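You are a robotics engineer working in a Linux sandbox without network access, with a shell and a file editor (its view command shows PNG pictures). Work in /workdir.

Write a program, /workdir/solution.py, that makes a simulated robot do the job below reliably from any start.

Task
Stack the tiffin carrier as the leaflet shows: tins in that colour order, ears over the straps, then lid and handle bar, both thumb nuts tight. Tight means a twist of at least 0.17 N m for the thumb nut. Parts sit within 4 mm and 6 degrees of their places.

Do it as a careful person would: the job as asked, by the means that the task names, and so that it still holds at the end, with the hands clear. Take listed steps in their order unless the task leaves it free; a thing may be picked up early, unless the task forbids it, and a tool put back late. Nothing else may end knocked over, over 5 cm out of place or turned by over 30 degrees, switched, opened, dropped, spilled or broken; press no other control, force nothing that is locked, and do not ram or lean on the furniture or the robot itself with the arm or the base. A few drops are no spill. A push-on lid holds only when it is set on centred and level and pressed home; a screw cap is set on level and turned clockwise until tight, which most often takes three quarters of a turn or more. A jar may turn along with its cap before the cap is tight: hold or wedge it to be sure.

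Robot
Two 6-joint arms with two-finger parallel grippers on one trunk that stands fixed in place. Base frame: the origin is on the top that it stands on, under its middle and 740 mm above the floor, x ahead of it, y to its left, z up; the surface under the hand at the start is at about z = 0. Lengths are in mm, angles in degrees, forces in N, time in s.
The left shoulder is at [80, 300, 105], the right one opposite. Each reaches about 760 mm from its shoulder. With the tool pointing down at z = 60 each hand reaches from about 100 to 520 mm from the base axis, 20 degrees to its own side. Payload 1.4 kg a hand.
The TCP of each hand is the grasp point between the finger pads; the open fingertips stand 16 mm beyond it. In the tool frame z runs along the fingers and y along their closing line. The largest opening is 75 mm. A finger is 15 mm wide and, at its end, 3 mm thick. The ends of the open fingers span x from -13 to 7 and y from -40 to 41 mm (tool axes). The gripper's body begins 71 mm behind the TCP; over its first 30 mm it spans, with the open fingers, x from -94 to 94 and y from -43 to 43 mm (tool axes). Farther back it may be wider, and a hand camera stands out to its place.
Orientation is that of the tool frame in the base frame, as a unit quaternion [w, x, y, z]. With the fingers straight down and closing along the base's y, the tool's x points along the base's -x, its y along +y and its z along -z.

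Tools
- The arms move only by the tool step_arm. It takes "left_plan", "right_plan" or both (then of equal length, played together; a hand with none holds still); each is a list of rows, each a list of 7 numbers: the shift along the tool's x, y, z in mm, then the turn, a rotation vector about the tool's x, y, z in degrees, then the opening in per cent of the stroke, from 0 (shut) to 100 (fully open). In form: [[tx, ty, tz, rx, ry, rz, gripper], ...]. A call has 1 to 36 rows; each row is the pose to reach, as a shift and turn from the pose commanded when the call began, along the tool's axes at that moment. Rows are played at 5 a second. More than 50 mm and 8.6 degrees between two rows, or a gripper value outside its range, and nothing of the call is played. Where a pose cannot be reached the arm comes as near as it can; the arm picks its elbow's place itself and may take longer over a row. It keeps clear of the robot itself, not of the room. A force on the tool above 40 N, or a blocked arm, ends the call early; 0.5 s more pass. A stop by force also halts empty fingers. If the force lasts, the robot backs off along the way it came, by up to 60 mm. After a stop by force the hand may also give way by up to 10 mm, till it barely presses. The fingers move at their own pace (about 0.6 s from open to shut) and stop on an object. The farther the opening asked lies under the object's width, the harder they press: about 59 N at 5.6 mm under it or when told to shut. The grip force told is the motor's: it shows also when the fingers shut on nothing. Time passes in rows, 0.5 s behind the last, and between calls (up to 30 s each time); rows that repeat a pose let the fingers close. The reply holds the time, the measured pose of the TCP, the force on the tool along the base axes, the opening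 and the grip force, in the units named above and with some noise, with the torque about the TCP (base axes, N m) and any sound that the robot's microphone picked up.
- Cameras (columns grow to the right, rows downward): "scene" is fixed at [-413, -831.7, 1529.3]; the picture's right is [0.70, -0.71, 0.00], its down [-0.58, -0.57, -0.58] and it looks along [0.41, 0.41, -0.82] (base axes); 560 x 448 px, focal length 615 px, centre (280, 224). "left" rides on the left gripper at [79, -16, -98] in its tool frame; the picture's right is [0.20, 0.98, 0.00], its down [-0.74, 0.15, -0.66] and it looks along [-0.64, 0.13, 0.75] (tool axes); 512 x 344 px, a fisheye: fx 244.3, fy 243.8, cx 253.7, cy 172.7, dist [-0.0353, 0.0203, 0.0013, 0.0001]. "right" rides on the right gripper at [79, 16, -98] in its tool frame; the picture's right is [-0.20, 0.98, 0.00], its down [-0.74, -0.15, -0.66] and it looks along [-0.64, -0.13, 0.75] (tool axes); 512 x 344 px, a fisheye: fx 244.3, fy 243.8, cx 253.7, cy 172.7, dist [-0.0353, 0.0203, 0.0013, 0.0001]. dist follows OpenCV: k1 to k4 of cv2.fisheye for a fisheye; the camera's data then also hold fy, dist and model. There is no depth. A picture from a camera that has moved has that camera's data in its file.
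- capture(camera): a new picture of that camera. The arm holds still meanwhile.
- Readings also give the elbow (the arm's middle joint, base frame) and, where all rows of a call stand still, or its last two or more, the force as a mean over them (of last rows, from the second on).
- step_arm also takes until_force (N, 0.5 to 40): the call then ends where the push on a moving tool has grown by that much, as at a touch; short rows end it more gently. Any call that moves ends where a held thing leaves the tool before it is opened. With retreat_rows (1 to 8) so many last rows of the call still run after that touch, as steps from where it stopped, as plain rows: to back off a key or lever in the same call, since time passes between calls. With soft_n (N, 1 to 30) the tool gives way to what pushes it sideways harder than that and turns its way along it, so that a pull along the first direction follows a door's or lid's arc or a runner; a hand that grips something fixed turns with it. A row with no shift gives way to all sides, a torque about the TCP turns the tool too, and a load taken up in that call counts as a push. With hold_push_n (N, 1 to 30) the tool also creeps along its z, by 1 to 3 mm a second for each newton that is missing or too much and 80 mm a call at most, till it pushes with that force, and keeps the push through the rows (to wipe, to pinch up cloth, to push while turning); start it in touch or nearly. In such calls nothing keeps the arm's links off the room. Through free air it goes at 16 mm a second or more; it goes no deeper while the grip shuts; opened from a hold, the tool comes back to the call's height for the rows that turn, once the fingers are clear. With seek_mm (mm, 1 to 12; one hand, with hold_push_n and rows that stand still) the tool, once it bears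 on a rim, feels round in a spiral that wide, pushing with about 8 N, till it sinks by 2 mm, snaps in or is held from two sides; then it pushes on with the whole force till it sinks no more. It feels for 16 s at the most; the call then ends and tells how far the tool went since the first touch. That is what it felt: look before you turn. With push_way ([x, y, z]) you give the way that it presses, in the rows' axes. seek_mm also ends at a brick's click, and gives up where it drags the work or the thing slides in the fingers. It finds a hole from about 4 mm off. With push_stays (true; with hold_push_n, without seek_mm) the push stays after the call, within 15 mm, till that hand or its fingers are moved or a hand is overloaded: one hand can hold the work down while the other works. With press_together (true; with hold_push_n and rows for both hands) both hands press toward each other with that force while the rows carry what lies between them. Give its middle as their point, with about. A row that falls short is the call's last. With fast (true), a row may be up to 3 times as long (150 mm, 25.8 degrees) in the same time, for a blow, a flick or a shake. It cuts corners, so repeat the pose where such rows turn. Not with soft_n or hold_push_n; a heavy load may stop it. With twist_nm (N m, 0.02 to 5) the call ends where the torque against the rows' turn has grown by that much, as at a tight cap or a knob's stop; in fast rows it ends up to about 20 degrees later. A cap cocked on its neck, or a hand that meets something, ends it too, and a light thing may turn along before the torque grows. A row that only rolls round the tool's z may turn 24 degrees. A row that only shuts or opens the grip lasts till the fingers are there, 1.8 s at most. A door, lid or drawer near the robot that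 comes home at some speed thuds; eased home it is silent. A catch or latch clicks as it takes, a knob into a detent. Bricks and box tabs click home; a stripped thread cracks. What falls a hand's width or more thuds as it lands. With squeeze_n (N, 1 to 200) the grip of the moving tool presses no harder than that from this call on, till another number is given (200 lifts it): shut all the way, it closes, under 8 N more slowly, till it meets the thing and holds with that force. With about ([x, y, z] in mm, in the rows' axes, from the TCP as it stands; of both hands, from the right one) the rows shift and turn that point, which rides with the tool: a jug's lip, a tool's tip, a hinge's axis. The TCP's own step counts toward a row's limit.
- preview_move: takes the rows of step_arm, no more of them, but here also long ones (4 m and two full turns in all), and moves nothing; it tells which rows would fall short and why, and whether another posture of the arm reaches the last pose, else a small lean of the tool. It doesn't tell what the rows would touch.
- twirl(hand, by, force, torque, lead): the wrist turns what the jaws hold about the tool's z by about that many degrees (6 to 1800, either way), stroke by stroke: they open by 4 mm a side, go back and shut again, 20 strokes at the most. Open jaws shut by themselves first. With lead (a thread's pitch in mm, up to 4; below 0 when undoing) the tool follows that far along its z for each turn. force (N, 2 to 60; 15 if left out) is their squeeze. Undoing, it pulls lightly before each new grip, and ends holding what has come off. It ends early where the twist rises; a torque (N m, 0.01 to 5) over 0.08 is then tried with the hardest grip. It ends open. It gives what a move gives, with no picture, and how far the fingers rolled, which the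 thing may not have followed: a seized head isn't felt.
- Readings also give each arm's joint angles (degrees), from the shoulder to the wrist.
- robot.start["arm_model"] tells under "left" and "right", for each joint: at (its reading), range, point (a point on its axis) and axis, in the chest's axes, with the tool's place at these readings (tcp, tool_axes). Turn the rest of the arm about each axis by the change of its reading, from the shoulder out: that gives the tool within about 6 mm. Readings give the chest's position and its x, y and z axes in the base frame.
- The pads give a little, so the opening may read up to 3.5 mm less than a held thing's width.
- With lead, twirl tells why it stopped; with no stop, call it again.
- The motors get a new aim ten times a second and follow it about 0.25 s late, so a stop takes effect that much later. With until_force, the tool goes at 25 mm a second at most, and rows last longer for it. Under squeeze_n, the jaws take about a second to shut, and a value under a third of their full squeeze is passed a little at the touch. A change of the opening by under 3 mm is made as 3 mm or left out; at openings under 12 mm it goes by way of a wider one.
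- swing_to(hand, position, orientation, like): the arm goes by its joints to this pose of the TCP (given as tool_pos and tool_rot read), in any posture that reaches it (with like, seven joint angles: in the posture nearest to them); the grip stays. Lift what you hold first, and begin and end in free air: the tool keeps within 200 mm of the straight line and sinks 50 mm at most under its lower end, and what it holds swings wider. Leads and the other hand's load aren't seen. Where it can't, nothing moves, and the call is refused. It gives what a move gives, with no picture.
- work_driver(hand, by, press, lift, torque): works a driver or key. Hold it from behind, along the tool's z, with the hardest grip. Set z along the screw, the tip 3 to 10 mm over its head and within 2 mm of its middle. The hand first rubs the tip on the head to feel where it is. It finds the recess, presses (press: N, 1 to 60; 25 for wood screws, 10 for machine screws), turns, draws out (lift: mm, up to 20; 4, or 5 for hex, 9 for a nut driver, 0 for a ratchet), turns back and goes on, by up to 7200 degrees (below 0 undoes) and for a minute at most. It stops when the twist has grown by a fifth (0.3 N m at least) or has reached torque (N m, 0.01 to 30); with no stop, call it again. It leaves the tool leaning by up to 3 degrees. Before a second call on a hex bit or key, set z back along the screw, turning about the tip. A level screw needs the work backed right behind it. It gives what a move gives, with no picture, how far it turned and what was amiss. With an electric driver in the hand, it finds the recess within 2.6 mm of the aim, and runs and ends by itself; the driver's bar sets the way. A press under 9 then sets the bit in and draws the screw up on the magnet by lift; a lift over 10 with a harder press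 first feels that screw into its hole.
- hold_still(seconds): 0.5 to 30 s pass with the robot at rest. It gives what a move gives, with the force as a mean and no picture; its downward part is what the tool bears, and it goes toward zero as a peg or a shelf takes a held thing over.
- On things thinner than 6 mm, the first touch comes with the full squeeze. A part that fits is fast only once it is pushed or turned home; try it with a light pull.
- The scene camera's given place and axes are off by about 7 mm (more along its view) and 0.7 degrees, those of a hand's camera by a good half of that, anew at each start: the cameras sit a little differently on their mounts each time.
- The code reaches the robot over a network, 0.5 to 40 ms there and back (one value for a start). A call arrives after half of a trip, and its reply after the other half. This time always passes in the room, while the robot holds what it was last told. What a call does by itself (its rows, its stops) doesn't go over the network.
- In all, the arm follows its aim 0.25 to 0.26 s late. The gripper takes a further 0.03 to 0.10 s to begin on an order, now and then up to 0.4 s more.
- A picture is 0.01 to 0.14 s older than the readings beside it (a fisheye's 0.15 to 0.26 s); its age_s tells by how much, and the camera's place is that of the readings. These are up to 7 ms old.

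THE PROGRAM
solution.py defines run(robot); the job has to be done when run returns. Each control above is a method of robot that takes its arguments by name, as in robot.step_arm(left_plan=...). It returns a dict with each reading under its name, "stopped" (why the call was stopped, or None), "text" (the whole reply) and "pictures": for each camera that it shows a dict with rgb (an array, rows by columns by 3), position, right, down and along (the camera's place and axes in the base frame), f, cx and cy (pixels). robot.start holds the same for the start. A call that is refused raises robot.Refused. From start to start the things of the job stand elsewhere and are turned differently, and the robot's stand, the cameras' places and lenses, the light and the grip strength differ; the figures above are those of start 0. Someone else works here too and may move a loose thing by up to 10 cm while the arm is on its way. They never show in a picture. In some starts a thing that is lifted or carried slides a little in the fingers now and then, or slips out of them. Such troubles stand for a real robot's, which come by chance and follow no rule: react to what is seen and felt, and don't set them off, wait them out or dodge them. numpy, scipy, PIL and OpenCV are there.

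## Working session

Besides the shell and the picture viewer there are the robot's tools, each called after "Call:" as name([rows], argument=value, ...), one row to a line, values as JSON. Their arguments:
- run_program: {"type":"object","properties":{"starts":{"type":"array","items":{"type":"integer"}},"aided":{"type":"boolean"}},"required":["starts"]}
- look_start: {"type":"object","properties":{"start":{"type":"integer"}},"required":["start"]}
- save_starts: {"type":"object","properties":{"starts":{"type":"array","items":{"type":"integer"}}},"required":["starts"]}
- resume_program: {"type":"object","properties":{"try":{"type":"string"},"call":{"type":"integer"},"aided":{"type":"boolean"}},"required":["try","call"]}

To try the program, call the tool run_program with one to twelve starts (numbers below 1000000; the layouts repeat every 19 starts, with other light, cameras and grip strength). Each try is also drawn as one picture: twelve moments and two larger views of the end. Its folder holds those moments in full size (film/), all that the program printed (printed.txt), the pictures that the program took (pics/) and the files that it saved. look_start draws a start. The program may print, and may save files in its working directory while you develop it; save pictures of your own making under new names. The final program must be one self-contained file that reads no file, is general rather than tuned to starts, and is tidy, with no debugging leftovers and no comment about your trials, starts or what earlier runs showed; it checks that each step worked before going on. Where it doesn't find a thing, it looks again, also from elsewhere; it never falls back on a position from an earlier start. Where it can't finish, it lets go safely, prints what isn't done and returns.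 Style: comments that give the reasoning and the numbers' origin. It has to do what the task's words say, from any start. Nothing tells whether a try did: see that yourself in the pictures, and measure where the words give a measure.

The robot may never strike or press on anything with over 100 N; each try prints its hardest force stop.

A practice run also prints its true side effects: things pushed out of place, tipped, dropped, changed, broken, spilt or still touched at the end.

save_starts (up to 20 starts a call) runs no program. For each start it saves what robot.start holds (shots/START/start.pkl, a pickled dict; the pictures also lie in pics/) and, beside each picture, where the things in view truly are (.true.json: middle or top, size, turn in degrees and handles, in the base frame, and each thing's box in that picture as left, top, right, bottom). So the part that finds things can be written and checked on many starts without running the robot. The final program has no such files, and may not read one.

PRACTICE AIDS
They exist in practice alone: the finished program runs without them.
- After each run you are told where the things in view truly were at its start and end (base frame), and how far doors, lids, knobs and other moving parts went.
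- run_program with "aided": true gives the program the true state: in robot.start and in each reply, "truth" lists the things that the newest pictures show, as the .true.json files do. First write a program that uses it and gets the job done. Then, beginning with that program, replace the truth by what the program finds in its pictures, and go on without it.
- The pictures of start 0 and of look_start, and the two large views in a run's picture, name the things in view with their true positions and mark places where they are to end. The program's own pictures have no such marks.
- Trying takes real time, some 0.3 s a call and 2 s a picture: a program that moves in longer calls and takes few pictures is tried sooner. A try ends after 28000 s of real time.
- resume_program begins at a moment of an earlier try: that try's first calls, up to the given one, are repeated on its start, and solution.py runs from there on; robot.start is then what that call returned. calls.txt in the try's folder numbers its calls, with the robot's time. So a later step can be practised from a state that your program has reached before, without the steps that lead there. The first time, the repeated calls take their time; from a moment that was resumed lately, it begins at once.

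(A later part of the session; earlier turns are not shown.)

```bash
cd /workdir && cat src/a_core.py src/b_shapes.py
```

```text
from functools import lru_cache, partial
from itertools import permutations

import cv2
import numpy as np
from scipy.spatial import ConvexHull, KDTree
from scipy.spatial.transform import Rotation

UP = np.array([0.0, 0.0, 1.0])
LEVEL = np.array([1.0, 1.0, 0.0])
FINGERS_DOWN = np.diag([-1.0, 1.0, -1.0])
CHANCE = np.random.default_rng(0)


def unit(v):
    v = np.asarray(v, float)
    return v / np.maximum(np.linalg.norm(v, axis=-1, keepdims=True), 1e-12)


def rot(vec_deg):
    """Rotation matrix of a rotation vector in degrees."""
    return Rotation.from_rotvec(np.radians(vec_deg)).as_matrix()


def rotvec(R):
    return np.degrees(Rotation.from_matrix(R).as_rotvec())


def pose(R=None, p=(0, 0, 0)):
    R, p = np.eye(3) if R is None else np.asarray(R), np.asarray(p, float)
    T = np.zeros(np.broadcast_shapes(R.shape[:-2], p.shape[:-1]) + (4, 4))
    T[..., :3, :3], T[..., :3, 3], T[..., 3, 3] = R, p, 1
    return T


def inv(T):
    R = np.swapaxes(T[..., :3, :3], -1, -2)
    return pose(R, -(R @ T[..., :3, 3:])[..., 0])


def apply(T, pts):
    pts = np.asarray(pts, float)
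    if T.ndim == 2:
        return pts @ T[:3, :3].T + T[:3, 3]
    return pts @ np.swapaxes(T[..., :3, :3], -1, -2) + T[..., None, :3, 3]


def nudge(step):
    """The pose that a shift (mm) and a turn (rotation vector, degrees) make."""
    step = np.asarray(step, float)
    return pose(rot(step[..., 3:]), step[..., :3])


def gap(A, B):
    """The nudge, in A's own axes, that takes A to B."""
    D = inv(A) @ B
    return np.concatenate([D[..., :3, 3], rotvec(D[..., :3, :3])], -1)


def shifted(T, step):
    return pose(None, step) @ T


def raised(T, height):
    return shifted(T, UP * height)


def upright(point, yaw=0.0):
    return pose(spin(2, yaw), point)


def tilt(T):
    return np.degrees(np.arccos(np.clip(T[..., 2, 2], -1, 1)))


def apart(a, b):
    """Distance as seen from above."""
    return np.linalg.norm(np.subtract(a, b)[..., :2], axis=-1)


def most(verdicts):
    return len(verdicts) >= 6 and np.mean(verdicts) > 0.6


def wrap(a, period=360.0):
    return (a + period / 2) % period - period / 2


def heading(v):
    return float(np.degrees(np.arctan2(v[1], v[0])))


def flat(angle):
    a = np.radians(angle)
    return np.array([np.cos(a), np.sin(a), 0.0])


def tool_axes(yaw, lean=0.0, side=0.0):
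    """Fingers down, the camera looking along `yaw`; `lean` swings the fingertips that way."""
    return spin(2, yaw) @ spin(0, side) @ spin(1, -np.asarray(lean, float)) @ FINGERS_DOWN


def read_pose(reply, hand):
    w, x, y, z = reply[hand + "_tool_rot"]
    return pose(Rotation.from_quat([x, y, z, w]).as_matrix(), reply[hand + "_tool_pos"])


def spin(axis, deg):
    """Rotation matrices about one of the axes (0, 1, 2) for an array of angles."""
    a = np.radians(np.asarray(deg, float))
    R = np.zeros(a.shape + (3, 3))
    i, j = (axis + 1) % 3, (axis + 2) % 3
    R[..., axis, axis] = 1
    R[..., i, i] = R[..., j, j] = np.cos(a)
    R[..., j, i] = np.sin(a)
    R[..., i, j] = -np.sin(a)
    return R


class Chain:
    """An arm's kinematics in closed form: a turn at the base, three pitches, a wrist's yaw and roll.

    Angles count from the posture HOME, in which every joint's axis lies along a base axis,
    and in the sense of that base axis, so they mean the same for both arms.
    """
    MOVING = [0, 1, 3, 4, 5, 6]
    HOME = np.array([0.0, 0.0, 90.0, 90.0, 90.0, 0.0])
    AXES = [2, 1, 1, 1, 0, 2]

    def __init__(self, start, hand):
        model = start["arm_model"][hand]
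        chest = pose(np.array(start["chest axes"]).T, start["chest position"])
        T, points, signs = chest, [], []
        for j, home, k in zip(self.MOVING, self.HOME, self.AXES):
            axis, point = unit(model["axis"][j]), np.array(model["point"][j])
            points.append(apply(T, point))
            signs.append(np.sign((T[:3, :3] @ axis)[k]))
            R = rot(axis * (home - model["at"][j]))
            T = T @ pose(R, point - R @ point)
        self.sign = np.array(signs)
        self.range = np.sort((np.array(model["range"])[self.MOVING] - self.HOME[:, None]) * self.sign[:, None])
        self.base = points[0] * LEVEL
        # The last two axes meet in one point, which lies in the arm's upright plane.
        wrist = np.array([points[5][0], 0.0, points[4][2]])
        plane = np.array([self.base, *points[1:4], wrist, wrist])
        plane[:, 1] = self.base[1]
        self.links = np.diff(np.vstack([plane, apply(T, model["tcp"])]), axis=0)
        # The upper arm and the forearm: their lengths, and their angles from the vertical at HOME.
        self.lengths = np.linalg.norm(self.links[1:3], axis=1)
        self.rest = np.arctan2(self.links[1:3, 0], self.links[1:3, 2])

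    def frames(self, q):
        """Tool pose, the joints' places and the joints' axes; q may hold many postures."""
        q = np.asarray(q, float)
        R, p, points, axes = np.eye(3), np.broadcast_to(self.base, q.shape[:-1] + (3,)), [], []
        for j, k in enumerate(self.AXES):
            R = R @ spin(k, q[..., j])
            points.append(p)
            axes.append(R[..., k])
            p = p + R @ self.links[j]
        return pose(R @ FINGERS_DOWN, p), np.stack(points, -2), np.stack(axes, -2)

    def forward(self, q):
        return self.frames(q)[0]

    def jacobian(self, q):
        """Tool shift (mm) and turn (degrees) for each joint's degree."""
        T, points, axes = self.frames(q)
        return np.vstack([np.radians(np.cross(axes, T[:3, 3] - points)).T, axes.T])

    def solve(self, T):
        """Joint angles, elbow up, for one or many tool poses; NaN where the arm is too short."""
        R = T[..., :3, :3] @ FINGERS_DOWN
        wrist = T[..., :3, 3] - R @ self.links[5] - self.base
        turn = np.degrees(np.arctan2(wrist[..., 1], wrist[..., 0]))
        M = spin(2, -turn) @ R
        pitch = np.degrees(np.arctan2(M[..., 0, 2], M[..., 2, 2]))
        yaw = np.degrees(np.arcsin(np.clip(-M[..., 1, 2], -1, 1)))
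        roll = np.degrees(np.arctan2(M[..., 1, 0], M[..., 1, 1]))
        last = spin(1, pitch) @ self.links[3]
        x = np.hypot(wrist[..., 0], wrist[..., 1]) - last[..., 0] - self.links[0][0]
        z = wrist[..., 2] - last[..., 2] - self.links[0][2]
        (upper, fore), rest = self.lengths, self.rest
        with np.errstate(invalid="ignore"):
            bend = np.arccos((x * x + z * z - upper ** 2 - fore ** 2) / (2 * upper * fore))
        shoulder = np.arctan2(x, z) - np.arctan2(fore * np.sin(bend), upper + fore * np.cos(bend))
        shoulder, elbow = np.degrees(shoulder - rest[0]), np.degrees(bend - rest[1] + rest[0])
        return np.stack([turn, shoulder, elbow, pitch - shoulder - elbow, yaw, roll], -1)

    def margin(self, q):
        """Degrees left to the nearest joint limit. Near full stretch, 3 mm of reach count as a degree."""
        bend = np.radians(q[..., 2]) + self.rest[1] - self.rest[0]
        reach = self.lengths.sum() * (1 - np.cos(bend / 2))
        spare = np.minimum(q - self.range[:, 0], self.range[:, 1] - q).min(-1)
        return np.nan_to_num(np.minimum(spare, reach / 3), nan=-99.0)

    def burden(self, q):
        """The torque (N m) that the arm's own weight puts on each joint, from guessed masses (kg)."""
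        T, points, axes = self.frames(q)
        _, shoulder, elbow, pitch, wrist, _ = np.moveaxis(points, -2, 0)
        lumps = [(1.5, (shoulder + elbow) / 2), (1.0, (elbow + pitch) / 2), (0.5, wrist + 55 * axes[..., 4, :]),
                 (0.4, wrist), (0.6, T[..., :3, :] @ [-40, 0, -90, 1])]
        torque = np.zeros(np.shape(q))
        for last, (mass, middle) in enumerate(lumps, 2):
            lever = middle[..., None, :] - points[..., :last, :]
            torque[..., :last] += (np.cross(lever, -9.81e-3 * mass * UP) * axes[..., :last, :]).sum(-1)
        return torque


# ---------------------------------------------------------------- shapes

BOTH = (-1, 1)

# What sets the inner side of an edge apart from its outer side.
ANY, DARK, LIGHT, STEEL, GREEN, BRASS = range(6)


class Solid:
    """A box, or with round_ a cylinder along its z: it hides what is behind it and is kept clear of."""

    def __init__(self, centre, half, round_=False, axes=None):
        self.T, self.half, self.round = pose(axes, centre), np.array(half, float), round_

    def moved(self, T):
        T = T @ self.T
        return Solid(T[:3, 3], self.half, self.round, T[:3, :3])

    def local(self, points):
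        return (points - self.T[:3, 3]) @ self.T[:3, :3]

    def distance(self, points):
        p = np.abs(self.local(points))
        if self.round:
            p = np.stack([np.hypot(p[..., 0], p[..., 1]), p[..., 2]], -1) - self.half[1:]
        else:
            p = p - self.half
        return np.sqrt((np.maximum(p, 0) ** 2).sum(-1)) + np.minimum(p.max(-1), 0)

    def hides(self, eye, points, grow):
        """Whether the lines of sight from eye to points pass through the solid, grown by so much."""
        o, half = self.local(eye), self.half + grow
        d = self.local(points) - o + 1e-9
        near, far = (-np.sign(d) * half - o) / d, (np.sign(d) * half - o) / d
        if self.round:
            a, b = (d[..., :2] ** 2).sum(-1), d[..., :2] @ o[:2]
            room = b * b - a * (o[:2] @ o[:2] - half[0] ** 2)
            root = np.sign(room) * np.sqrt(np.abs(room))
            near[..., :2], far[..., :2] = ((-b - root) / a)[..., None], ((-b + root) / a)[..., None]
        return np.maximum(near.max(-1), 0) < np.minimum(far.min(-1), 1)


class Hull:
    """The convex body round some corners; it only hides."""

    def __init__(self, corners):
        self.faces = ConvexHull(corners).equations

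    def hides(self, eye, points, grow):
        outward = (points - eye) @ self.faces[:, :3].T + 1e-9
        crossing = (grow - self.faces @ [*eye, 1]) / outward
        return np.where(outward < 0, crossing, 0).max(-1, initial=0) < np.where(outward > 0, crossing, 1).min(-1, initial=1)


def block(x0, x1, half_y, z0, z1):
    return Solid([(x0 + x1) / 2, 0, (z0 + z1) / 2], [abs(x1 - x0) / 2, half_y, (z1 - z0) / 2])


def drum(radius, z0, z1, x=0.0):
    return Solid([x, 0, (z0 + z1) / 2], [radius, radius, (z1 - z0) / 2], True)


def beads(points, radius):
    """Balls as rows of x, y, z and radius: what moves is checked against solids in this form."""
    return np.c_[points, np.full(len(points), radius)]


def edges(points, along, outward, kind):
    """Samples of an edge as rows: place (3), direction (3), the way off the part (3), kind."""
    rows = np.empty((len(points), 10))
    rows[:, :3], rows[:, 3:6], rows[:, 6:9], rows[:, 9] = points, along, outward, kind
    return rows


def line(a, b, outward, kind, count):
    a, b = np.array(a, float), np.array(b, float)
    share = (np.arange(count) + 1.0) / (count + 1)
    return edges(a + share[:, None] * (b - a), unit(b - a), outward, kind)


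def ring(radius, z, kind, count, x=0.0):
    a = (np.arange(count) + 0.5) * 2 * np.pi / count
    out = np.stack([np.cos(a), np.sin(a), 0 * a], -1)
    return edges(out * radius + [x, 0, z], out[:, [1, 0, 2]] * [-1, 1, 0], out, kind)


def oblong(x0, x1, half_y, z, kind, counts, way=1):
    """The four sides of a level rectangle; counts are for the sides at x0, at x1 and along x."""
    out = np.sign(x1 - x0) * way
    return np.vstack([line([x0, -half_y, z], [x0, half_y, z], [-out, 0, 0], kind, counts[0]),
                      line([x1, -half_y, z], [x1, half_y, z], [out, 0, 0], kind, counts[1])]
                     + [line([x0, s * half_y, z], [x1, s * half_y, z], [0, s * way, 0], kind, counts[2])
                        for s in BOTH])


def flanks(core, radius, eye):
    """Both outlines, as seen from eye, of a round rod or wire whose middle runs along core."""
    out = unit(np.cross(core[:, 3:6], core[:, :3] - eye))
    # Blur keeps the two edges of a thin line about a pixel (0.004 rad) from its middle.
    radius = np.maximum(radius, 0.004 * np.linalg.norm(core[:, :3] - eye, axis=1, keepdims=True))
    return np.vstack([edges(core[:, :3] + s * radius * out, core[:, 3:6], s * out, core[:, 9]) for s in BOTH])


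def brim(radius, z, round_off, kind, count, eye):
    """The outline, as seen from eye, of a round plate whose edge is rounded off."""
    core = ring(radius - round_off, z, kind, count)
    both = flanks(core, round_off, eye)
    return both[(both[:, 6:9] * np.tile(core[:, 6:9], (2, 1))).sum(1) > 0]


def sides(radius, z0, z1, kind, count, eye, x=0.0):
    """The two upright outlines of a cylinder as seen from eye."""
    foot = np.array([x, 0.0, 0.0])
    turn = np.degrees(np.arccos(radius / max(apart(eye, foot), radius)))
    ways = [flat(heading(eye - foot) + s * turn) for s in BOTH]
    return np.vstack([line(foot + radius * w + z0 * UP, foot + radius * w + z1 * UP, w, kind, count) for w in ways])


def facing(rows, eye):
    """Which samples of a ring lie on the side of its cylinder that eye sees."""
    return ((eye - rows[:, :3]) * rows[:, 6:9]).sum(1) > 0


# The parts. Their axes: z up from the middle of the underside, x through the straps, ears or holes.
# All sizes (mm) were measured by fitting these edges to close pictures of the parts.

SPAN = 68.5  # from the carrier's middle to each strap
BOARD = 8.0  # the thickness of the boards that the parts are laid out on
# Heights of the parts' undersides in the finished carrier. Each tin's foot sinks 4 mm into the rim below it.
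TIN_SEATS = [8.5, 49.4, 90.3]
LID_SEAT, BAR_SEAT, NUT_SEAT = 129.5, 157.0, 163.0
THREAD, PITCH = 5.0, 0.8  # a nut drops onto its M5 stud until it is this far above its seat


class Shape:
    """A kind of part: `outline` is the level figure it is searched by, `edges` are what it is measured by."""
    round = False     # it looks the same at any turn
    bold = False      # its outline is unmistakable
    grounded = False  # it stands upright on the table itself
    sight = 560.0     # it is measured from up to this far
    close = 200, 290  # and best from this far
    room = 90.0       # two of a kind can't stand nearer to each other than this
    plenty = 40       # so many telling edge samples have to be in view for a find or a miss to count
    enough = 0.6      # the share of them that a right fit finds
    width = None      # how thick it is where the fingers take it
    outline, solids, balls = None, (), None

    def edges(self, eye):
        raise NotImplementedError

    def groups(self, rows):
        """Sets of edge samples, each of which has to be found for a fit to be right."""
        return [rows[:, 9] != ANY]

    def likely(self, view, sighting):
        """Whether a match of the edges also has the part's colours: much else here is round, too."""
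        return True

    def swatches(self, eye):
        """Sets of points whose colours matter."""
        return []


class Frame(Shape):
    grounded, sight, plenty, enough = True, 470.0, 110, 0.52
    DISC, DISC_Z, DISC_EDGE = 62.8, 6.8, 0.5
    TAB_X, TAB_Y, TAB_Z = 76.5, 9.2, 7.0
    STRAP_X, STRAP_Y, STRAP_TOP = 2.4, 6.9, 156.6
    STUD, STUD_TOP = 2.4, 173.0

    def __init__(self):
        self.outline = ring(self.DISC, self.DISC_Z, STEEL, 32)
        self.solids = [drum(self.DISC - 1, 0, self.DISC_Z - 0.5)]
        for x in (-SPAN, SPAN):
            self.solids += [block(x - self.STRAP_X, x + self.STRAP_X, self.STRAP_Y, 0, self.STRAP_TOP),
                            drum(self.STUD, self.STRAP_TOP - 1, self.STUD_TOP, x)]

    def edges(self, eye):
        rows = [brim(self.DISC, self.DISC_Z, self.DISC_EDGE, STEEL, 60, eye)]
        for s in BOTH:
            x = s * SPAN
            # The steel mirrors its surroundings, so only that level faces are lighter than upright ones is sure.
            top = oblong(x - self.STRAP_X, x + self.STRAP_X, self.STRAP_Y, self.STRAP_TOP, ANY, (4, 4, 1))
            top[facing(top, eye), 9] = LIGHT
            rows += [oblong(s * self.DISC, s * self.TAB_X, self.TAB_Y, self.TAB_Z, STEEL, (0, 3, 2)), top,
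                     sides(self.STUD, self.STRAP_TOP, self.STUD_TOP, ANY, 8, eye, x)]
            tip = brim(self.STUD, self.STUD_TOP - 0.9, 0.9, ANY, 10, eye - [x, 0, 0]) + np.eye(10)[0] * x
            rows += [tip[(eye - tip[:, :3])[:, :2] @ (eye[:2] - [x, 0]) > apart(eye, [x, 0, 0]) ** 2]]
            rows += [line([x + dx, y, 10], [x + dx, y, 162], [dx, y, 0], ANY, 16)
                     for dx in (-self.STRAP_X, self.STRAP_X) for y in (-self.STRAP_Y, self.STRAP_Y)]
        return np.vstack(rows)

    def groups(self, rows):
        high = rows[:, 2] > 10
        return [~high] + [high & (rows[:, 0] * s > 0) for s in BOTH]

    def likely(self, view, sighting):
        grey = most(traits(view.patch(sighting.T, ring(50, self.DISC_Z, ANY, 24)))[:, STEEL] > -0.2)
        # A tin's white inside is much like the disc, but has a dark rim all round.
        rim = ring(self.DISC + 2.9, self.DISC_Z, DARK, 40)
        uv, normal = view.lay(rim, sighting.T)
        rimmed = most((view.rate(rim, uv, normal, 1.3) > 0.3)[view.shows(uv)])
        return grey and not rimmed and self.groups(sighting.rows)[0].sum() > 40


class Tin(Shape):
    bold, plenty = True, 100
    RIM, RIM_Z, WIRE = 58.5, 43.65, 1.32
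    WALL, WALL_FOOT = 58.9, 4.0
    EAR_X, EAR_Y, EAR_FOOT, EAR_TOP = 75.0, 11.0, 27.4, 37.0
    SLOT_X, SLOT_Y = 3.4, 7.85
    width = 2 * WIRE

    def __init__(self):
        inner = ring(self.RIM - self.WIRE, self.RIM_Z, LIGHT, 32)
        self.outline = np.vstack([inner, ring(self.RIM + self.WIRE, self.RIM_Z, DARK, 32)[::2]])
        self.solids = [drum(self.WALL - 0.5, 0, self.RIM_Z - 2)]
        self.solids += [block(s * self.RIM, s * self.EAR_X, self.EAR_Y, self.EAR_FOOT, self.EAR_TOP) for s in BOTH]
        self.balls = np.vstack([beads(ring(49, z, ANY, 16)[:, :3], 12) for z in (12, 34)]
                               + [beads([[0, 0, 40]], 40), beads([[s * 67, 0, 32] for s in BOTH], 12)])

    def edges(self, eye):
        foot = ring(self.WALL, self.WALL_FOOT, ANY, 80)
        foot = foot[facing(foot, eye)]
        foot[:, 6:9] = -UP
        rows = [flanks(ring(self.RIM, self.RIM_Z, DARK, 60), self.WIRE, eye), sides(self.WALL, 16, 42, ANY, 6, eye), foot]
        for s in BOTH:
            near, far = s * (SPAN - self.SLOT_X), s * (SPAN + self.SLOT_X)
            rows += [oblong(s * 60, s * self.EAR_X, self.EAR_Y, self.EAR_TOP, STEEL, (0, 5, 4)),
                     oblong(near, far, self.SLOT_Y, self.EAR_TOP, LIGHT, (3, 3, 2), -1),
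                     oblong(s * 60, s * self.EAR_X, self.EAR_Y, self.EAR_FOOT, ANY, (0, 3, 2))]
            rows += [line([s * self.EAR_X, y, self.EAR_FOOT], [s * self.EAR_X, y, self.EAR_TOP], [s, y, 0], ANY, 3)
                     for y in (-self.EAR_Y, self.EAR_Y)]
        return np.vstack(rows)

    def swatches(self, eye):
        # The outer wall between its white pattern and its ears, where it faces the camera.
        rows = ring(self.WALL, 24, ANY, 40)
        return [rows[(unit(eye - rows[:, :3]) * rows[:, 6:9]).sum(1) > 0.3, :3]]


class Lid(Shape):
    round = bold = True
    EDGE, EDGE_Z = 60.0, 8.0
    KNOB, KNOB_FOOT, KNOB_TOP = 9.5, 15.0, 27.0
    SHOULDER = np.array([40.0, 0.0, 11.5])  # a point on its dome
    width = 2 * KNOB

    def __init__(self):
        self.outline = ring(self.EDGE, self.EDGE_Z, GREEN, 32)
        self.solids = [drum(self.EDGE - 1, 0, self.EDGE_Z - 0.5), drum(30, 0, 12),
                       drum(self.KNOB - 1, 0, self.KNOB_TOP)]
        self.balls = np.vstack([beads(ring(radius, 8, ANY, count)[:, :3], 8) for radius, count in ((53, 24), (30, 12))])

    def edges(self, eye):
        return np.vstack([ring(self.EDGE, self.EDGE_Z, GREEN, 60), ring(self.KNOB - 0.5, self.KNOB_TOP, LIGHT, 12),
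                          sides(self.KNOB, self.KNOB_FOOT, self.KNOB_TOP, BRASS, 2, eye)])

    def likely(self, view, sighting):
        return most(traits(view.patch(sighting.T, ring(45, 11, ANY, 24)))[:, GREEN] > 0.06)


class Bar(Shape):
    END, SIDE, TOP, HOLE = 79.9, 8.9, 6.0, 2.9
    GRIP, GRIP_X, GRIP_Z = 7.3, 17.7, 36.3
    POST, POST_X = 2.8, 24.0
    width = 2 * GRIP

    def __init__(self):
        self.outline = oblong(-self.END, self.END, self.SIDE, self.TOP, STEEL, (2, 2, 10))
        self.solids = [block(-self.END, self.END, self.SIDE, 0, self.TOP),
                       Solid([0, 0, self.GRIP_Z], [self.GRIP, self.GRIP, self.GRIP_X], True, spin(1, 90))]
        self.solids += [drum(self.POST, 0, self.GRIP_Z + 2, s * self.POST_X) for s in BOTH]
        self.balls = beads([[x, 0, 10] for x in np.linspace(-72, 72, 13)], 10)

    def edges(self, eye):
        core = line([-self.GRIP_X, 0, self.GRIP_Z], [self.GRIP_X, 0, self.GRIP_Z], UP, DARK, 6)
        rows = [oblong(-self.END, self.END, self.SIDE, self.TOP, STEEL, (5, 5, 20)), flanks(core, self.GRIP, eye)]
        for s in BOTH:
            rows += [ring(self.HOLE, self.TOP, DARK, 8, s * SPAN), sides(self.POST, 6, 28, ANY, 3, eye, s * self.POST_X)]
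        return np.vstack(rows)

    def likely(self, view, sighting):
        # Its long sides alone would also fit when it is slid along itself.
        return most(sighting.found[np.abs(sighting.rows[:, 6]) > 0.8])


class Nut(Shape):
    round, sight, close, room, plenty, enough = True, 380.0, (130, 190), 15.0, 34, 0.72
    RIM, FOOT, TOP, BORE, HUB = 12.25, 4.3, 14.0, 2.4, 5.6
    MIDDLE = (FOOT + TOP) / 2 * UP
    width = 2 * RIM

    def __init__(self):
        self.solids = [drum(self.RIM, self.FOOT, self.TOP), drum(self.HUB, 0, self.FOOT + 1)]
        self.balls = beads(ring(7, 7, ANY, 6)[:, :3], 6)

    def edges(self, eye):
        rows = [sides(self.RIM, self.FOOT, self.TOP, BRASS, 5, eye), sides(self.HUB, 0, self.FOOT, BRASS, 2, eye)]
        for radius, z, way, count in ((self.RIM, self.TOP, 1, 42), (self.RIM, self.FOOT, -1, 42), (self.HUB, 0, -1, 20)):
            rim = ring(radius, z, BRASS, count)
            near, slant = facing(rim, eye), way * unit(eye - z * UP)[2]
            rim[near, 6:9] = way * UP
            # Where two of its own faces meet in the picture, both sides are brass.
            behind = rim[:, :3] + 0.7 * rim[:, 6:9]
            behind = [solid.hides(eye, 2 * behind - eye, 0) for solid in self.solids]
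            rim[np.any(behind, axis=0), 9] = ANY
            rows.append(rim)
            if slant > 0.35 and z != self.FOOT:
                rows.append(ring(self.BORE, z, DARK, 10))
        return np.vstack(rows)

    def groups(self, rows):
        return [rows[:, 9] == BRASS, rows[:, 9] == DARK]

    def likely(self, view, sighting):
        return most(traits(view.patch(sighting.T, ring(7, 9, ANY, 16)))[:, BRASS] > 0.42)


class Leaflet(Shape):
    """An A3 sheet that leans back by 30 degrees. Its origin is under its lower edge's middle, x points into it."""
    grounded, sight = True, 700.0
    SHEET = pose(spin(1, -60), [0, 0, 4.3])  # on the sheet, x runs up it and y to the left
    HIGH, HALF = 301.7, 210.7
    LID_AT, LID = (46.0, -101.0), 34.0  # the green lid in the drawing "from above"
    STACK_AT, BANDS = 103.0, (22.0, 35.5, 48.0)  # the finished carrier, and its tins from the lowest up

    def __init__(self):
        lid = ring(self.LID, 0, GREEN, 20)
        lid[:, :2] += self.LID_AT
        rows = np.vstack([oblong(0, self.HIGH, self.HALF, 0, LIGHT, (20, 12, 12)), lid[np.abs(lid[:, 6]) > 0.3]])
        self.outline = np.c_[apply(self.SHEET, rows[:, :3]), rows[:, 3:6] @ self.SHEET[:3, :3].T,
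                             rows[:, 6:9] @ self.SHEET[:3, :3].T, rows[:, 9]]
        self.solids = [block(0, self.HIGH, self.HALF, -6, 0).moved(self.SHEET), block(70, 193, self.HALF, 0, 110)]

    def edges(self, eye):
        return self.outline

    def likely(self, view, sighting):
        return most(sighting.found[sighting.rows[:, 9] == GREEN])

    def swatches(self, eye):
        return [apply(self.SHEET, [[up, self.STACK_AT + y, 0.5] for y in range(-10, 11, 2)]) for up in self.BANDS]


FRAME, TIN, LID, BAR, NUT, LEAFLET = Frame(), Tin(), Lid(), Bar(), Nut(), Leaflet()
```

```bash
cd /workdir && cat src/c_view.py src/d_find.py
```

```text
# ---------------------------------------------------------------- pictures

def traits(rgb):
    """Per colour, how much it is what each kind of edge has on its inner side (ANY has no such trait)."""
    r, g, b = rgb[..., 0], rgb[..., 1], rgb[..., 2]
    top, low = np.maximum(np.maximum(r, g), b), np.minimum(np.minimum(r, g), b)
    # The constants in the divisors keep the grain of dark pixels from passing for colour.
    light = 0.5 * np.log(np.maximum(r + g + b, 0) + 30)
    gold = np.minimum(r, g)
    return np.stack([0 * r, -light, light, (low - top) / (top + 20),
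                     np.maximum(g - np.maximum(r, b), 0) / (g + 20), (gold - b) / (gold + 20)], -1)


def contrast(inner, outer, kind):
    """How well the colours on an edge's two sides suit its kind: about 0.1 or more at a clear edge."""
    kind = np.broadcast_to(kind, inner.shape[:-1])
    signed = np.take_along_axis(traits(inner) - traits(outer), kind[..., None], -1)[..., 0]
    plain = np.abs(inner - outer).sum(-1) / ((inner + outer).sum(-1) + 60)
    return np.where(kind == ANY, plain, signed)


# A finger in the tool frame, measured in the other hand's pictures: at each z, the x of its back edge
# and its thickness. Its front edge, on the camera's side, runs straight.
FINGER = [(16, -5, 2.5), (-10, -30, 6.5), (-35, -62, 16), (-42, -94, 19), (-62, -94, 22)]
FINGER_FRONT = 7.0


def finger_hulls(opening):
    """Convex pieces of the gripper in the tool frame, as its own and the other hand's camera show it."""
    hulls = [[[x, y, z] for x in (-94, 7) for y in (-48, 48) for z in (-62, -110)]]
    for side in (-1, 1):
        for piece in (FINGER[:2], FINGER[1:3], FINGER[2:]):
            hulls.append([[x, side * (opening / 2 + y), z] for z, back, thick in piece
                          for x in (back, FINGER_FRONT) for y in (0, thick)])
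    return [np.array(h, float) for h in hulls]


class View:
    """One picture of a hand camera. T is the camera's pose in the base frame, as best known."""

    def __init__(self, picture, gain=1.0):
        self.rgb = cv2.GaussianBlur(picture["rgb"].astype(np.float32) * np.float32(gain), (0, 0), 0.6)
        self.focal = np.array([picture["f"], picture["fy"]])
        self.centre = np.array([picture["cx"], picture["cy"]])
        self.bend = np.r_[np.asarray(picture["dist"])[::-1], 1.0]
        axes = np.array([picture["right"], picture["down"], picture["along"]]).T
        self.T = pose(Rotation.from_matrix(axes).as_matrix(), picture["position"])
        rows, columns = np.indices(self.rgb.shape[:2])
        # The lens's image circle ends about 262 px from the centre.
        self.free = (np.hypot(columns - self.centre[0], rows - self.centre[1]) < 256).astype(np.uint8)
        self.free[:3] = self.free[-3:] = self.free[:, :3] = self.free[:, -3:] = 0

    def mask_gripper(self, mount, opening):
        for hull in finger_hulls(opening):
            corners = apply(inv(mount), hull)
            for face in ConvexHull(corners).simplices:
                rim = np.concatenate([np.linspace(corners[face[i - 1]], corners[face[i]], 6) for i in range(3)])
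                outline = np.round(self.pixels(rim)).astype(np.int32)
                cv2.fillPoly(self.free, [outline], 0)
                cv2.polylines(self.free, [outline], True, 0, 4)

    def pixels(self, points):
        """Where points given in the camera's own frame show."""
        off = np.maximum(np.hypot(points[..., 0], points[..., 1]), 1e-9)
        angle = np.arctan2(off, points[..., 2])
        scale = angle * np.polyval(self.bend, np.minimum(angle, 1.6) ** 2) / off
        return points[..., :2] * scale[..., None] * self.focal + self.centre

    def project(self, points):
        return self.pixels((np.asarray(points, float) - self.T[:3, 3]) @ self.T[:3, :3])

    def on_level(self, uv, z):
        """The point at height z that a pixel shows; NaN above the horizon."""
        m = (np.asarray(uv, float) - self.centre) / self.focal
        angle = bent = np.maximum(np.linalg.norm(m, axis=-1, keepdims=True), 1e-9)
        for _ in range(5):
            angle = bent / np.polyval(self.bend, angle ** 2)
        ray = np.concatenate([m * np.sin(angle) / bent, np.cos(angle)], -1) @ self.T[:3, :3].T
        reach = (z - self.T[2, 3]) / ray[..., 2:]
        return self.T[:3, 3] + ray * np.where(reach > 0, reach, np.nan)

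    def shows(self, uv):
        at = np.clip(np.round(np.nan_to_num(uv)), 0, np.array(self.free.shape[::-1]) - 1).astype(int)
        return self.free[at[..., 1], at[..., 0]] > 0

    def colours(self, uv, how=cv2.INTER_LINEAR):
        spots = np.asarray(uv, np.float32).reshape(-1, 2)
        grid = np.pad(spots, ((0, 1024 - len(spots) % 1024), (0, 0))).reshape(-1, 1024, 2)
        found = cv2.remap(self.rgb, grid, None, how, borderMode=cv2.BORDER_REPLICATE)
        return found.reshape(-1, 3)[:len(spots)].reshape(np.shape(uv)[:-1] + (3,))

    def patch(self, T, rows):
        """The colours at those of a part's points that the picture shows."""
        uv = self.project(apply(T, rows[:, :3]))
        return self.colours(uv)[self.shows(uv)]

    def lay(self, rows, T):
        """Pixels and outward picture normals of edge samples of a part at T (one pose or many)."""
        M = inv(self.T) @ T
        uv, ahead, off = (self.pixels(apply(M, rows[:, :3] + 0.1 * step))
                          for step in (0, rows[:, 3:6], rows[:, 6:9]))
        normal = unit(ahead - uv)[..., ::-1] * [1, -1]
        return uv, normal * np.where(((off - uv) * normal).sum(-1, keepdims=True) < 0, -1, 1)

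    def slopes(self, rows, T, normal):
        """How far (px, outward) each edge sample moves for each component of a nudge of its part."""
        uv = self.project(apply(T, rows[:, None, :3] + 0.01 * np.vstack([np.zeros(3), np.eye(3)])))
        shift = ((uv[:, 1:] - uv[:, :1]) * normal[:, None]).sum(-1) / 0.01
        return np.c_[shift, np.radians(np.cross(rows[:, :3], shift))]

    def rate(self, rows, uv, normal, width):
        """Per edge sample, from 0 to 1, whether the picture has such an edge within width pixels."""
        fit = contrast(self.colours(uv - width * normal), self.colours(uv + width * normal), rows[:, 9].astype(int))
        return np.clip(fit / 0.2, -0.3, 1) * self.shows(uv)

    def trace(self, kinds, uv, normal, reach):
        """For each edge sample the offset (px, outward) of the likeliest edge near it, and its strength."""
        steps = np.arange(-reach - 2, reach + 2.1, 0.5)
        spots = uv[:, None] + steps[:, None] * normal[:, None]
        beside = (normal[:, ::-1] * [1, -1])[:, None]
        profile = sum(self.colours(spots + k * beside, cv2.INTER_CUBIC) for k in (-1, 0, 1)) / 3
        slope = np.linalg.norm(profile[:, 4:-2] - profile[:, 2:-4], axis=-1)
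        suits = np.clip(np.max([share * contrast(profile[:, :-6], profile[:, 6:], kind) for kind, share in kinds], 0) / 0.06, 0, 1)
        strength = (slope / (slope + 12) * suits)[:, 1:-1]
        before, here, after = slope[:, :-2], slope[:, 1:-1], slope[:, 2:]
        offset = steps[4:-4] + 0.25 * (after - before) / np.maximum(2 * here - before - after, 1e-6)
        strength = strength * ((here >= before) & (here > after)) * self.shows(spots[:, 4:-4])
        best = np.argmax(strength * np.exp(-(steps[4:-4] / reach) ** 2), axis=1)[:, None]
        return np.take_along_axis(offset, best, 1)[:, 0], np.take_along_axis(strength, best, 1)[:, 0]


# ---------------------------------------------------------------- finding parts in a picture

class Sighting:
    """A part's pose as fitted to one picture's edges.

    T: the pose; weight: how firmly the edges fix a nudge of it (inverse covariance); pull: the nudge that they
    would still make but for the expectation; count: edge samples in view; share: how many of them were found.
    """

    def __init__(self, view, shape, T, spread, blockers, reaches=(6, 4, 3, 2, 2), expected=None, lenient=False):
        expected = T if expected is None else expected
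        stiffness = np.linalg.inv(spread)
        self.T, self.count, self.share, self.merit = T, 0, 0.0, 0.0
        for reach in reaches:
            rows, uv, normal = in_view(view, shape, self.T, blockers)
            if len(rows) < 10:
                return
            # A lenient fit is for a part that is known to be there, but may have any colour behind it.
            kinds = [(rows[:, 9:].astype(int), 1)] + lenient * [(ANY, 0.6)]
            offset, strength = view.trace(kinds, uv, normal, reach)
            slopes = view.slopes(rows, self.T, normal)
            sure = rows[:, 9] != ANY
            back, step = gap(self.T, expected), np.zeros(6)
            # The band in which edges count narrows from pass to pass, so that strangers drop out.
            for band in np.linspace(reach / 2, max(reach / 5, 0.5), 5):
                # 0.35 px is the scatter of a clear edge about the fitted outline.
                trust = strength * np.where(sure, 1, 0.4) / (1 + ((offset - slopes @ step) / band) ** 2) ** 2 / 0.35 ** 2
                self.weight = slopes.T @ (slopes * trust[:, None])
                step = np.linalg.solve(self.weight + stiffness, slopes.T @ (trust * offset) + stiffness @ back)
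            self.T = self.T @ nudge(step)
        left = offset - slopes @ step
        self.pull = np.linalg.solve(self.weight + 1e-4 * np.eye(6), slopes.T @ (trust * left))
        self.rows, self.found = rows, (np.abs(left) < 0.9) & (strength > 0.2)
        groups = [self.found[group] for group in shape.groups(rows)]
        self.count = sum(map(len, groups))
        # Two samples are allowed each group, so that one of which little shows doesn't decide.
        self.share = min((group.sum() + 2) / (len(group) + 2) for group in groups)
        self.merit = (strength * np.exp(-(left / 0.7) ** 2) * np.where(sure, 1, 0.4)).sum() / np.where(sure, 1, 0.4).sum()

    def turn(self, degrees):
        """Restate it for the part turned about its own axis by an angle that doesn't change its look."""
        self.T = self.T @ upright(0 * UP, degrees)
        back = carry(upright(0 * UP, -degrees))
        self.weight, self.pull = back @ self.weight @ back.T, back @ self.pull
        self.rows[:, :3] = self.rows[:, :3] @ back[:3, :3].T


def in_view(view, shape, T, blockers):
    """The edge samples of a part at T that the picture should show, with their pixels and normals."""
    eye = apply(inv(T), view.T[:3, 3])
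    rows = shape.edges(eye)
    uv, normal = view.lay(rows, T)
    keep = view.shows(uv)
    if keep.any():
        points = apply(T, rows[:, :3])
        for solid in shape.solids:
            keep &= ~solid.hides(eye, rows[:, :3], -0.3)
        for solid in blockers:
            keep &= ~solid.hides(view.T[:3, 3], points, 0.4)
    return rows[keep], uv[keep], normal[keep]


def best_of(view, rows, poses, width, count=1):
    """The poses at which the picture has most of these edges."""
    score = view.rate(rows, *view.lay(rows, poses), width).sum(-1)
    return poses[np.argsort(-score)[:count]]


def fit_near(view, shape, T, doubt, blockers, lenient=False):
    """The best fit of a part that is at T but for this doubt (a covariance); None if too little of it shows."""
    rows, _, normal = in_view(view, shape, T, blockers)
    telling = rows[np.any(shape.groups(rows), axis=0)]
    if len(telling) < 18:
        return None
    slopes = view.slopes(rows, T, normal)
    blur = np.sqrt(((slopes @ doubt) * slopes).sum(1).max())
    loose = 4 * doubt + spread_of(1, 0.5, 0.3, 1)
    best = Sighting(view, shape, T, loose, blockers, (8, 6, 4, 3, 2, 2) if blur > 2 else (4, 3, 2, 2), T, lenient)

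    def or_better(guesses):
        others = [Sighting(view, shape, guess, loose, blockers, (4, 3, 2, 2), T, lenient) for guess in guesses]
        return max(best, *others, key=lambda sighting: sighting.merit * min(sighting.count, len(telling)))

    if best.share < 0.85 and blur > 1:
        tries = T @ nudge(CHANCE.multivariate_normal(np.zeros(6), 2 * doubt, 2000, check_valid="ignore"))
        best = or_better(best_of(view, telling[::1 + len(telling) // 100], tries, 1.8, 4))
    if lenient and shape is TIN:
        # A grip turns a tin by some degrees. Its rim fits at any turn: only the sides of an ear tell which it is.
        ears = rows[(np.abs(rows[:, 0]) > 61) & (np.abs(rows[:, 7]) > 0.9)]
        best = or_better(best_of(view, ears, best.T @ upright(0 * UP, np.arange(-15, 15, 0.25)), 1.5))
    return best if best.count >= 18 else None


def outline_peaks(view, shape, level, middle, span, count):
    """Scores and places of the best matches of a part's outline, as it lies level with its underside at `level`.

    The picture is redrawn as seen from above, where the outline has the same size everywhere.
    """
    pitch, rows = 1.25, shape.outline
    steps = np.arange(-span - 80, span + 80, pitch)
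    spots = np.stack([*np.meshgrid(middle[0] + steps, middle[1] + steps), np.zeros((len(steps),) * 2)], -1)
    spots[..., 2] = level + rows[0, 2]
    uv = view.project(spots).astype(np.float32)
    top = traits(cv2.remap(view.rgb, uv, None, cv2.INTER_LINEAR)).astype(np.float32)
    shown = view.shows(uv)
    slopes = {}
    for kind in set(rows[:, 9].astype(int)):
        smooth = cv2.GaussianBlur(top[..., kind], (0, 0), 0.7)
        dx, dy = (cv2.Sobel(smooth, cv2.CV_32F, *order, scale=1 / 8) for order in ((1, 0), (0, 1)))
        # Any edge that is clearly above the grain (0.012 a pixel) counts alike; only its direction matters.
        scale = shown / (np.hypot(dx, dy) + np.float32(0.012))
        slopes[kind] = dx * scale, dy * scale

    @lru_cache(maxsize=None)
    def answer(kind, angle):
        way = flat(angle).astype(np.float32)
        agree = np.maximum(-(slopes[kind][0] * way[0] + slopes[kind][1] * way[1]), 0) ** 3
        return np.pad(cv2.dilate(agree, np.ones((5, 5), np.uint8))[::2, ::2], 40)

    size, peaks = (len(steps) + 1) // 2, []
    for yaw in np.arange(0, 180, 4.0) if shape is BAR else [0.0]:
        score = np.zeros((size, size), np.float32)
        for row in rows:
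            column, line_ = np.round(spin(2, yaw)[:2] @ row[:3] / pitch / 2).astype(int) + 40
            angle = round((heading(row[6:9]) + yaw) / 22.5) % 16 * 22.5
            score += answer(int(row[9]), angle)[line_:line_ + size, column:column + size]
        score = cv2.blur(score, (2, 2)) / len(rows)
        for at in np.argwhere((score > 0.15) & (score == cv2.dilate(score, np.ones((9, 9), np.uint8)))):
            peaks.append((float(score[tuple(at)]), upright([*spots[tuple(2 * at)][:2] - pitch, level], yaw)))
    return distinct(peaks, count)


def distinct(peaks, count):
    """The best few of scored poses that lie at different places."""
    kept = []
    for score, T in sorted(peaks, key=lambda peak: -peak[0]):
        if len(kept) < count and all(apart(T[:3, 3], other[:3, 3]) > 20 for _, other in kept):
            kept.append((score, T))
    return kept


def spread_of(level, height, lean, turn):
    """Covariance of a nudge from its standard deviations: across, upward (mm), in tilt and in turn (degrees)."""
    return np.diag(np.array([level, level, height, lean, lean, turn], float) ** 2)


def work_out(view, shape, T, blockers):
    """The sighting that a match of the outline at T leads to, with the part's turn or tilt settled."""
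    if shape is NUT:
        return work_out_nut(view, T[:3, 3], blockers)
    if shape not in (TIN, FRAME):
        return Sighting(view, shape, T, spread_of(20, 20, 4, 10), blockers, (10, 8, 6, 4, 3, 2, 2))
    # The round outline first, then the turn at which ears or straps show best. The frame stands on the table.
    height, lean = (20, 4) if shape is TIN else (3, 0.4)
    T = Sighting(view, shape, T, spread_of(20, height, lean, 0.1), blockers, (8, 5, 3)).T
    turns = [T @ upright(0 * UP, yaw) for yaw in np.arange(0, 180, 2.0)]
    rated = [view.rate(*in_view(view, shape, turn, ()), 1.5) for turn in turns]
    best = np.argsort([-(score - 0.3).sum() for score in rated])[:3]
    seen = [Sighting(view, shape, turns[i], spread_of(20, height, lean, 10), blockers, (4, 3, 2, 2)) for i in best]
    if shape is FRAME:
        seen += filter(None, [fit_near(view, shape, turns[best[0]], spread_of(1, 2, 0.4, 2), blockers)])
    return max(seen, key=lambda sighting: sighting.merit)


def brass_peaks(view):
    """Where patches of brass of a nut's size are. Wood has under 0.3 of that trait, brass about 0.55."""
    _, _, stats, middles = cv2.connectedComponentsWithStats((traits(view.rgb)[..., BRASS] > 0.41) * view.free)
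    points = view.on_level(middles, 14.0)
    area = stats[:, cv2.CC_STAT_AREA] * (np.linalg.norm(points - view.T[:3, 3], axis=1) / view.focal[0]) ** 2
    # A nut shows 290 square mm from the side and 560 at most.
    return [(1.0, upright(point)) for point in points[(area > 200) & (area < 800)]]


def work_out_nut(view, middle, blockers):
    """A nut may lie any way up: its shadow for each way is laid over the patch, and the best ones are fitted."""
    eye, index = view.T[:3, 3], np.arange(160)
    span = 17 * view.focal[0] / np.linalg.norm(middle - eye)
    uv = view.project(middle) + np.mgrid[-1:1:25j, -1:1:25j].reshape(2, -1).T * span
    behind = view.on_level(uv, -30.0)
    brass = np.clip((traits(view.colours(uv))[:, BRASS] - 0.39) / 0.1, -1, 1)
    # Axes spread evenly over the sphere, by the golden angle.
    axes = spin(2, 137.5 * index) @ spin(1, np.degrees(np.arccos(1 - 2 * index / index[-1])))
    poses = pose(axes, middle - axes @ NUT.MIDDLE)
    cover = [brass[np.any([solid.moved(T).hides(eye, behind, 0) for solid in NUT.solids], axis=0)].sum() for T in poses]
    guesses = []
    for T in poses[np.argsort(cover)[:-50:-1]]:
        if all(T[:3, 2] @ other[:3, 2] < 0.88 for other in guesses):
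            guesses.append(T)
    seen = [Sighting(view, NUT, T, spread_of(3, 3, 20, 0.1), blockers, (4, 3, 2, 2)) for T in guesses[:10]]
    # From the side, a flipped nut looks much the same, but one upside down is unlikely.
    return max(seen, key=lambda sighting: sighting.merit * sighting.share - 0.08 * (tilt(sighting.T) > 105))


def leaflet_peaks(view):
    """The likeliest places of the leaflet, which stands at the back of the table and faces the robot."""
    x, y, yaw = np.mgrid[420:640:10, -400:400:10, -24:25:6].reshape(3, -1)
    poses = upright(np.c_[x, y, 0 * x], yaw)
    poses = poses[view.shows(view.project((poses @ LEAFLET.SHEET @ [*LEAFLET.LID_AT, 0, 1])[:, :3]))]
    return [(1.0, T) for T in best_of(view, LEAFLET.outline[::2], poses, 5, 3)] if len(poses) else []
```

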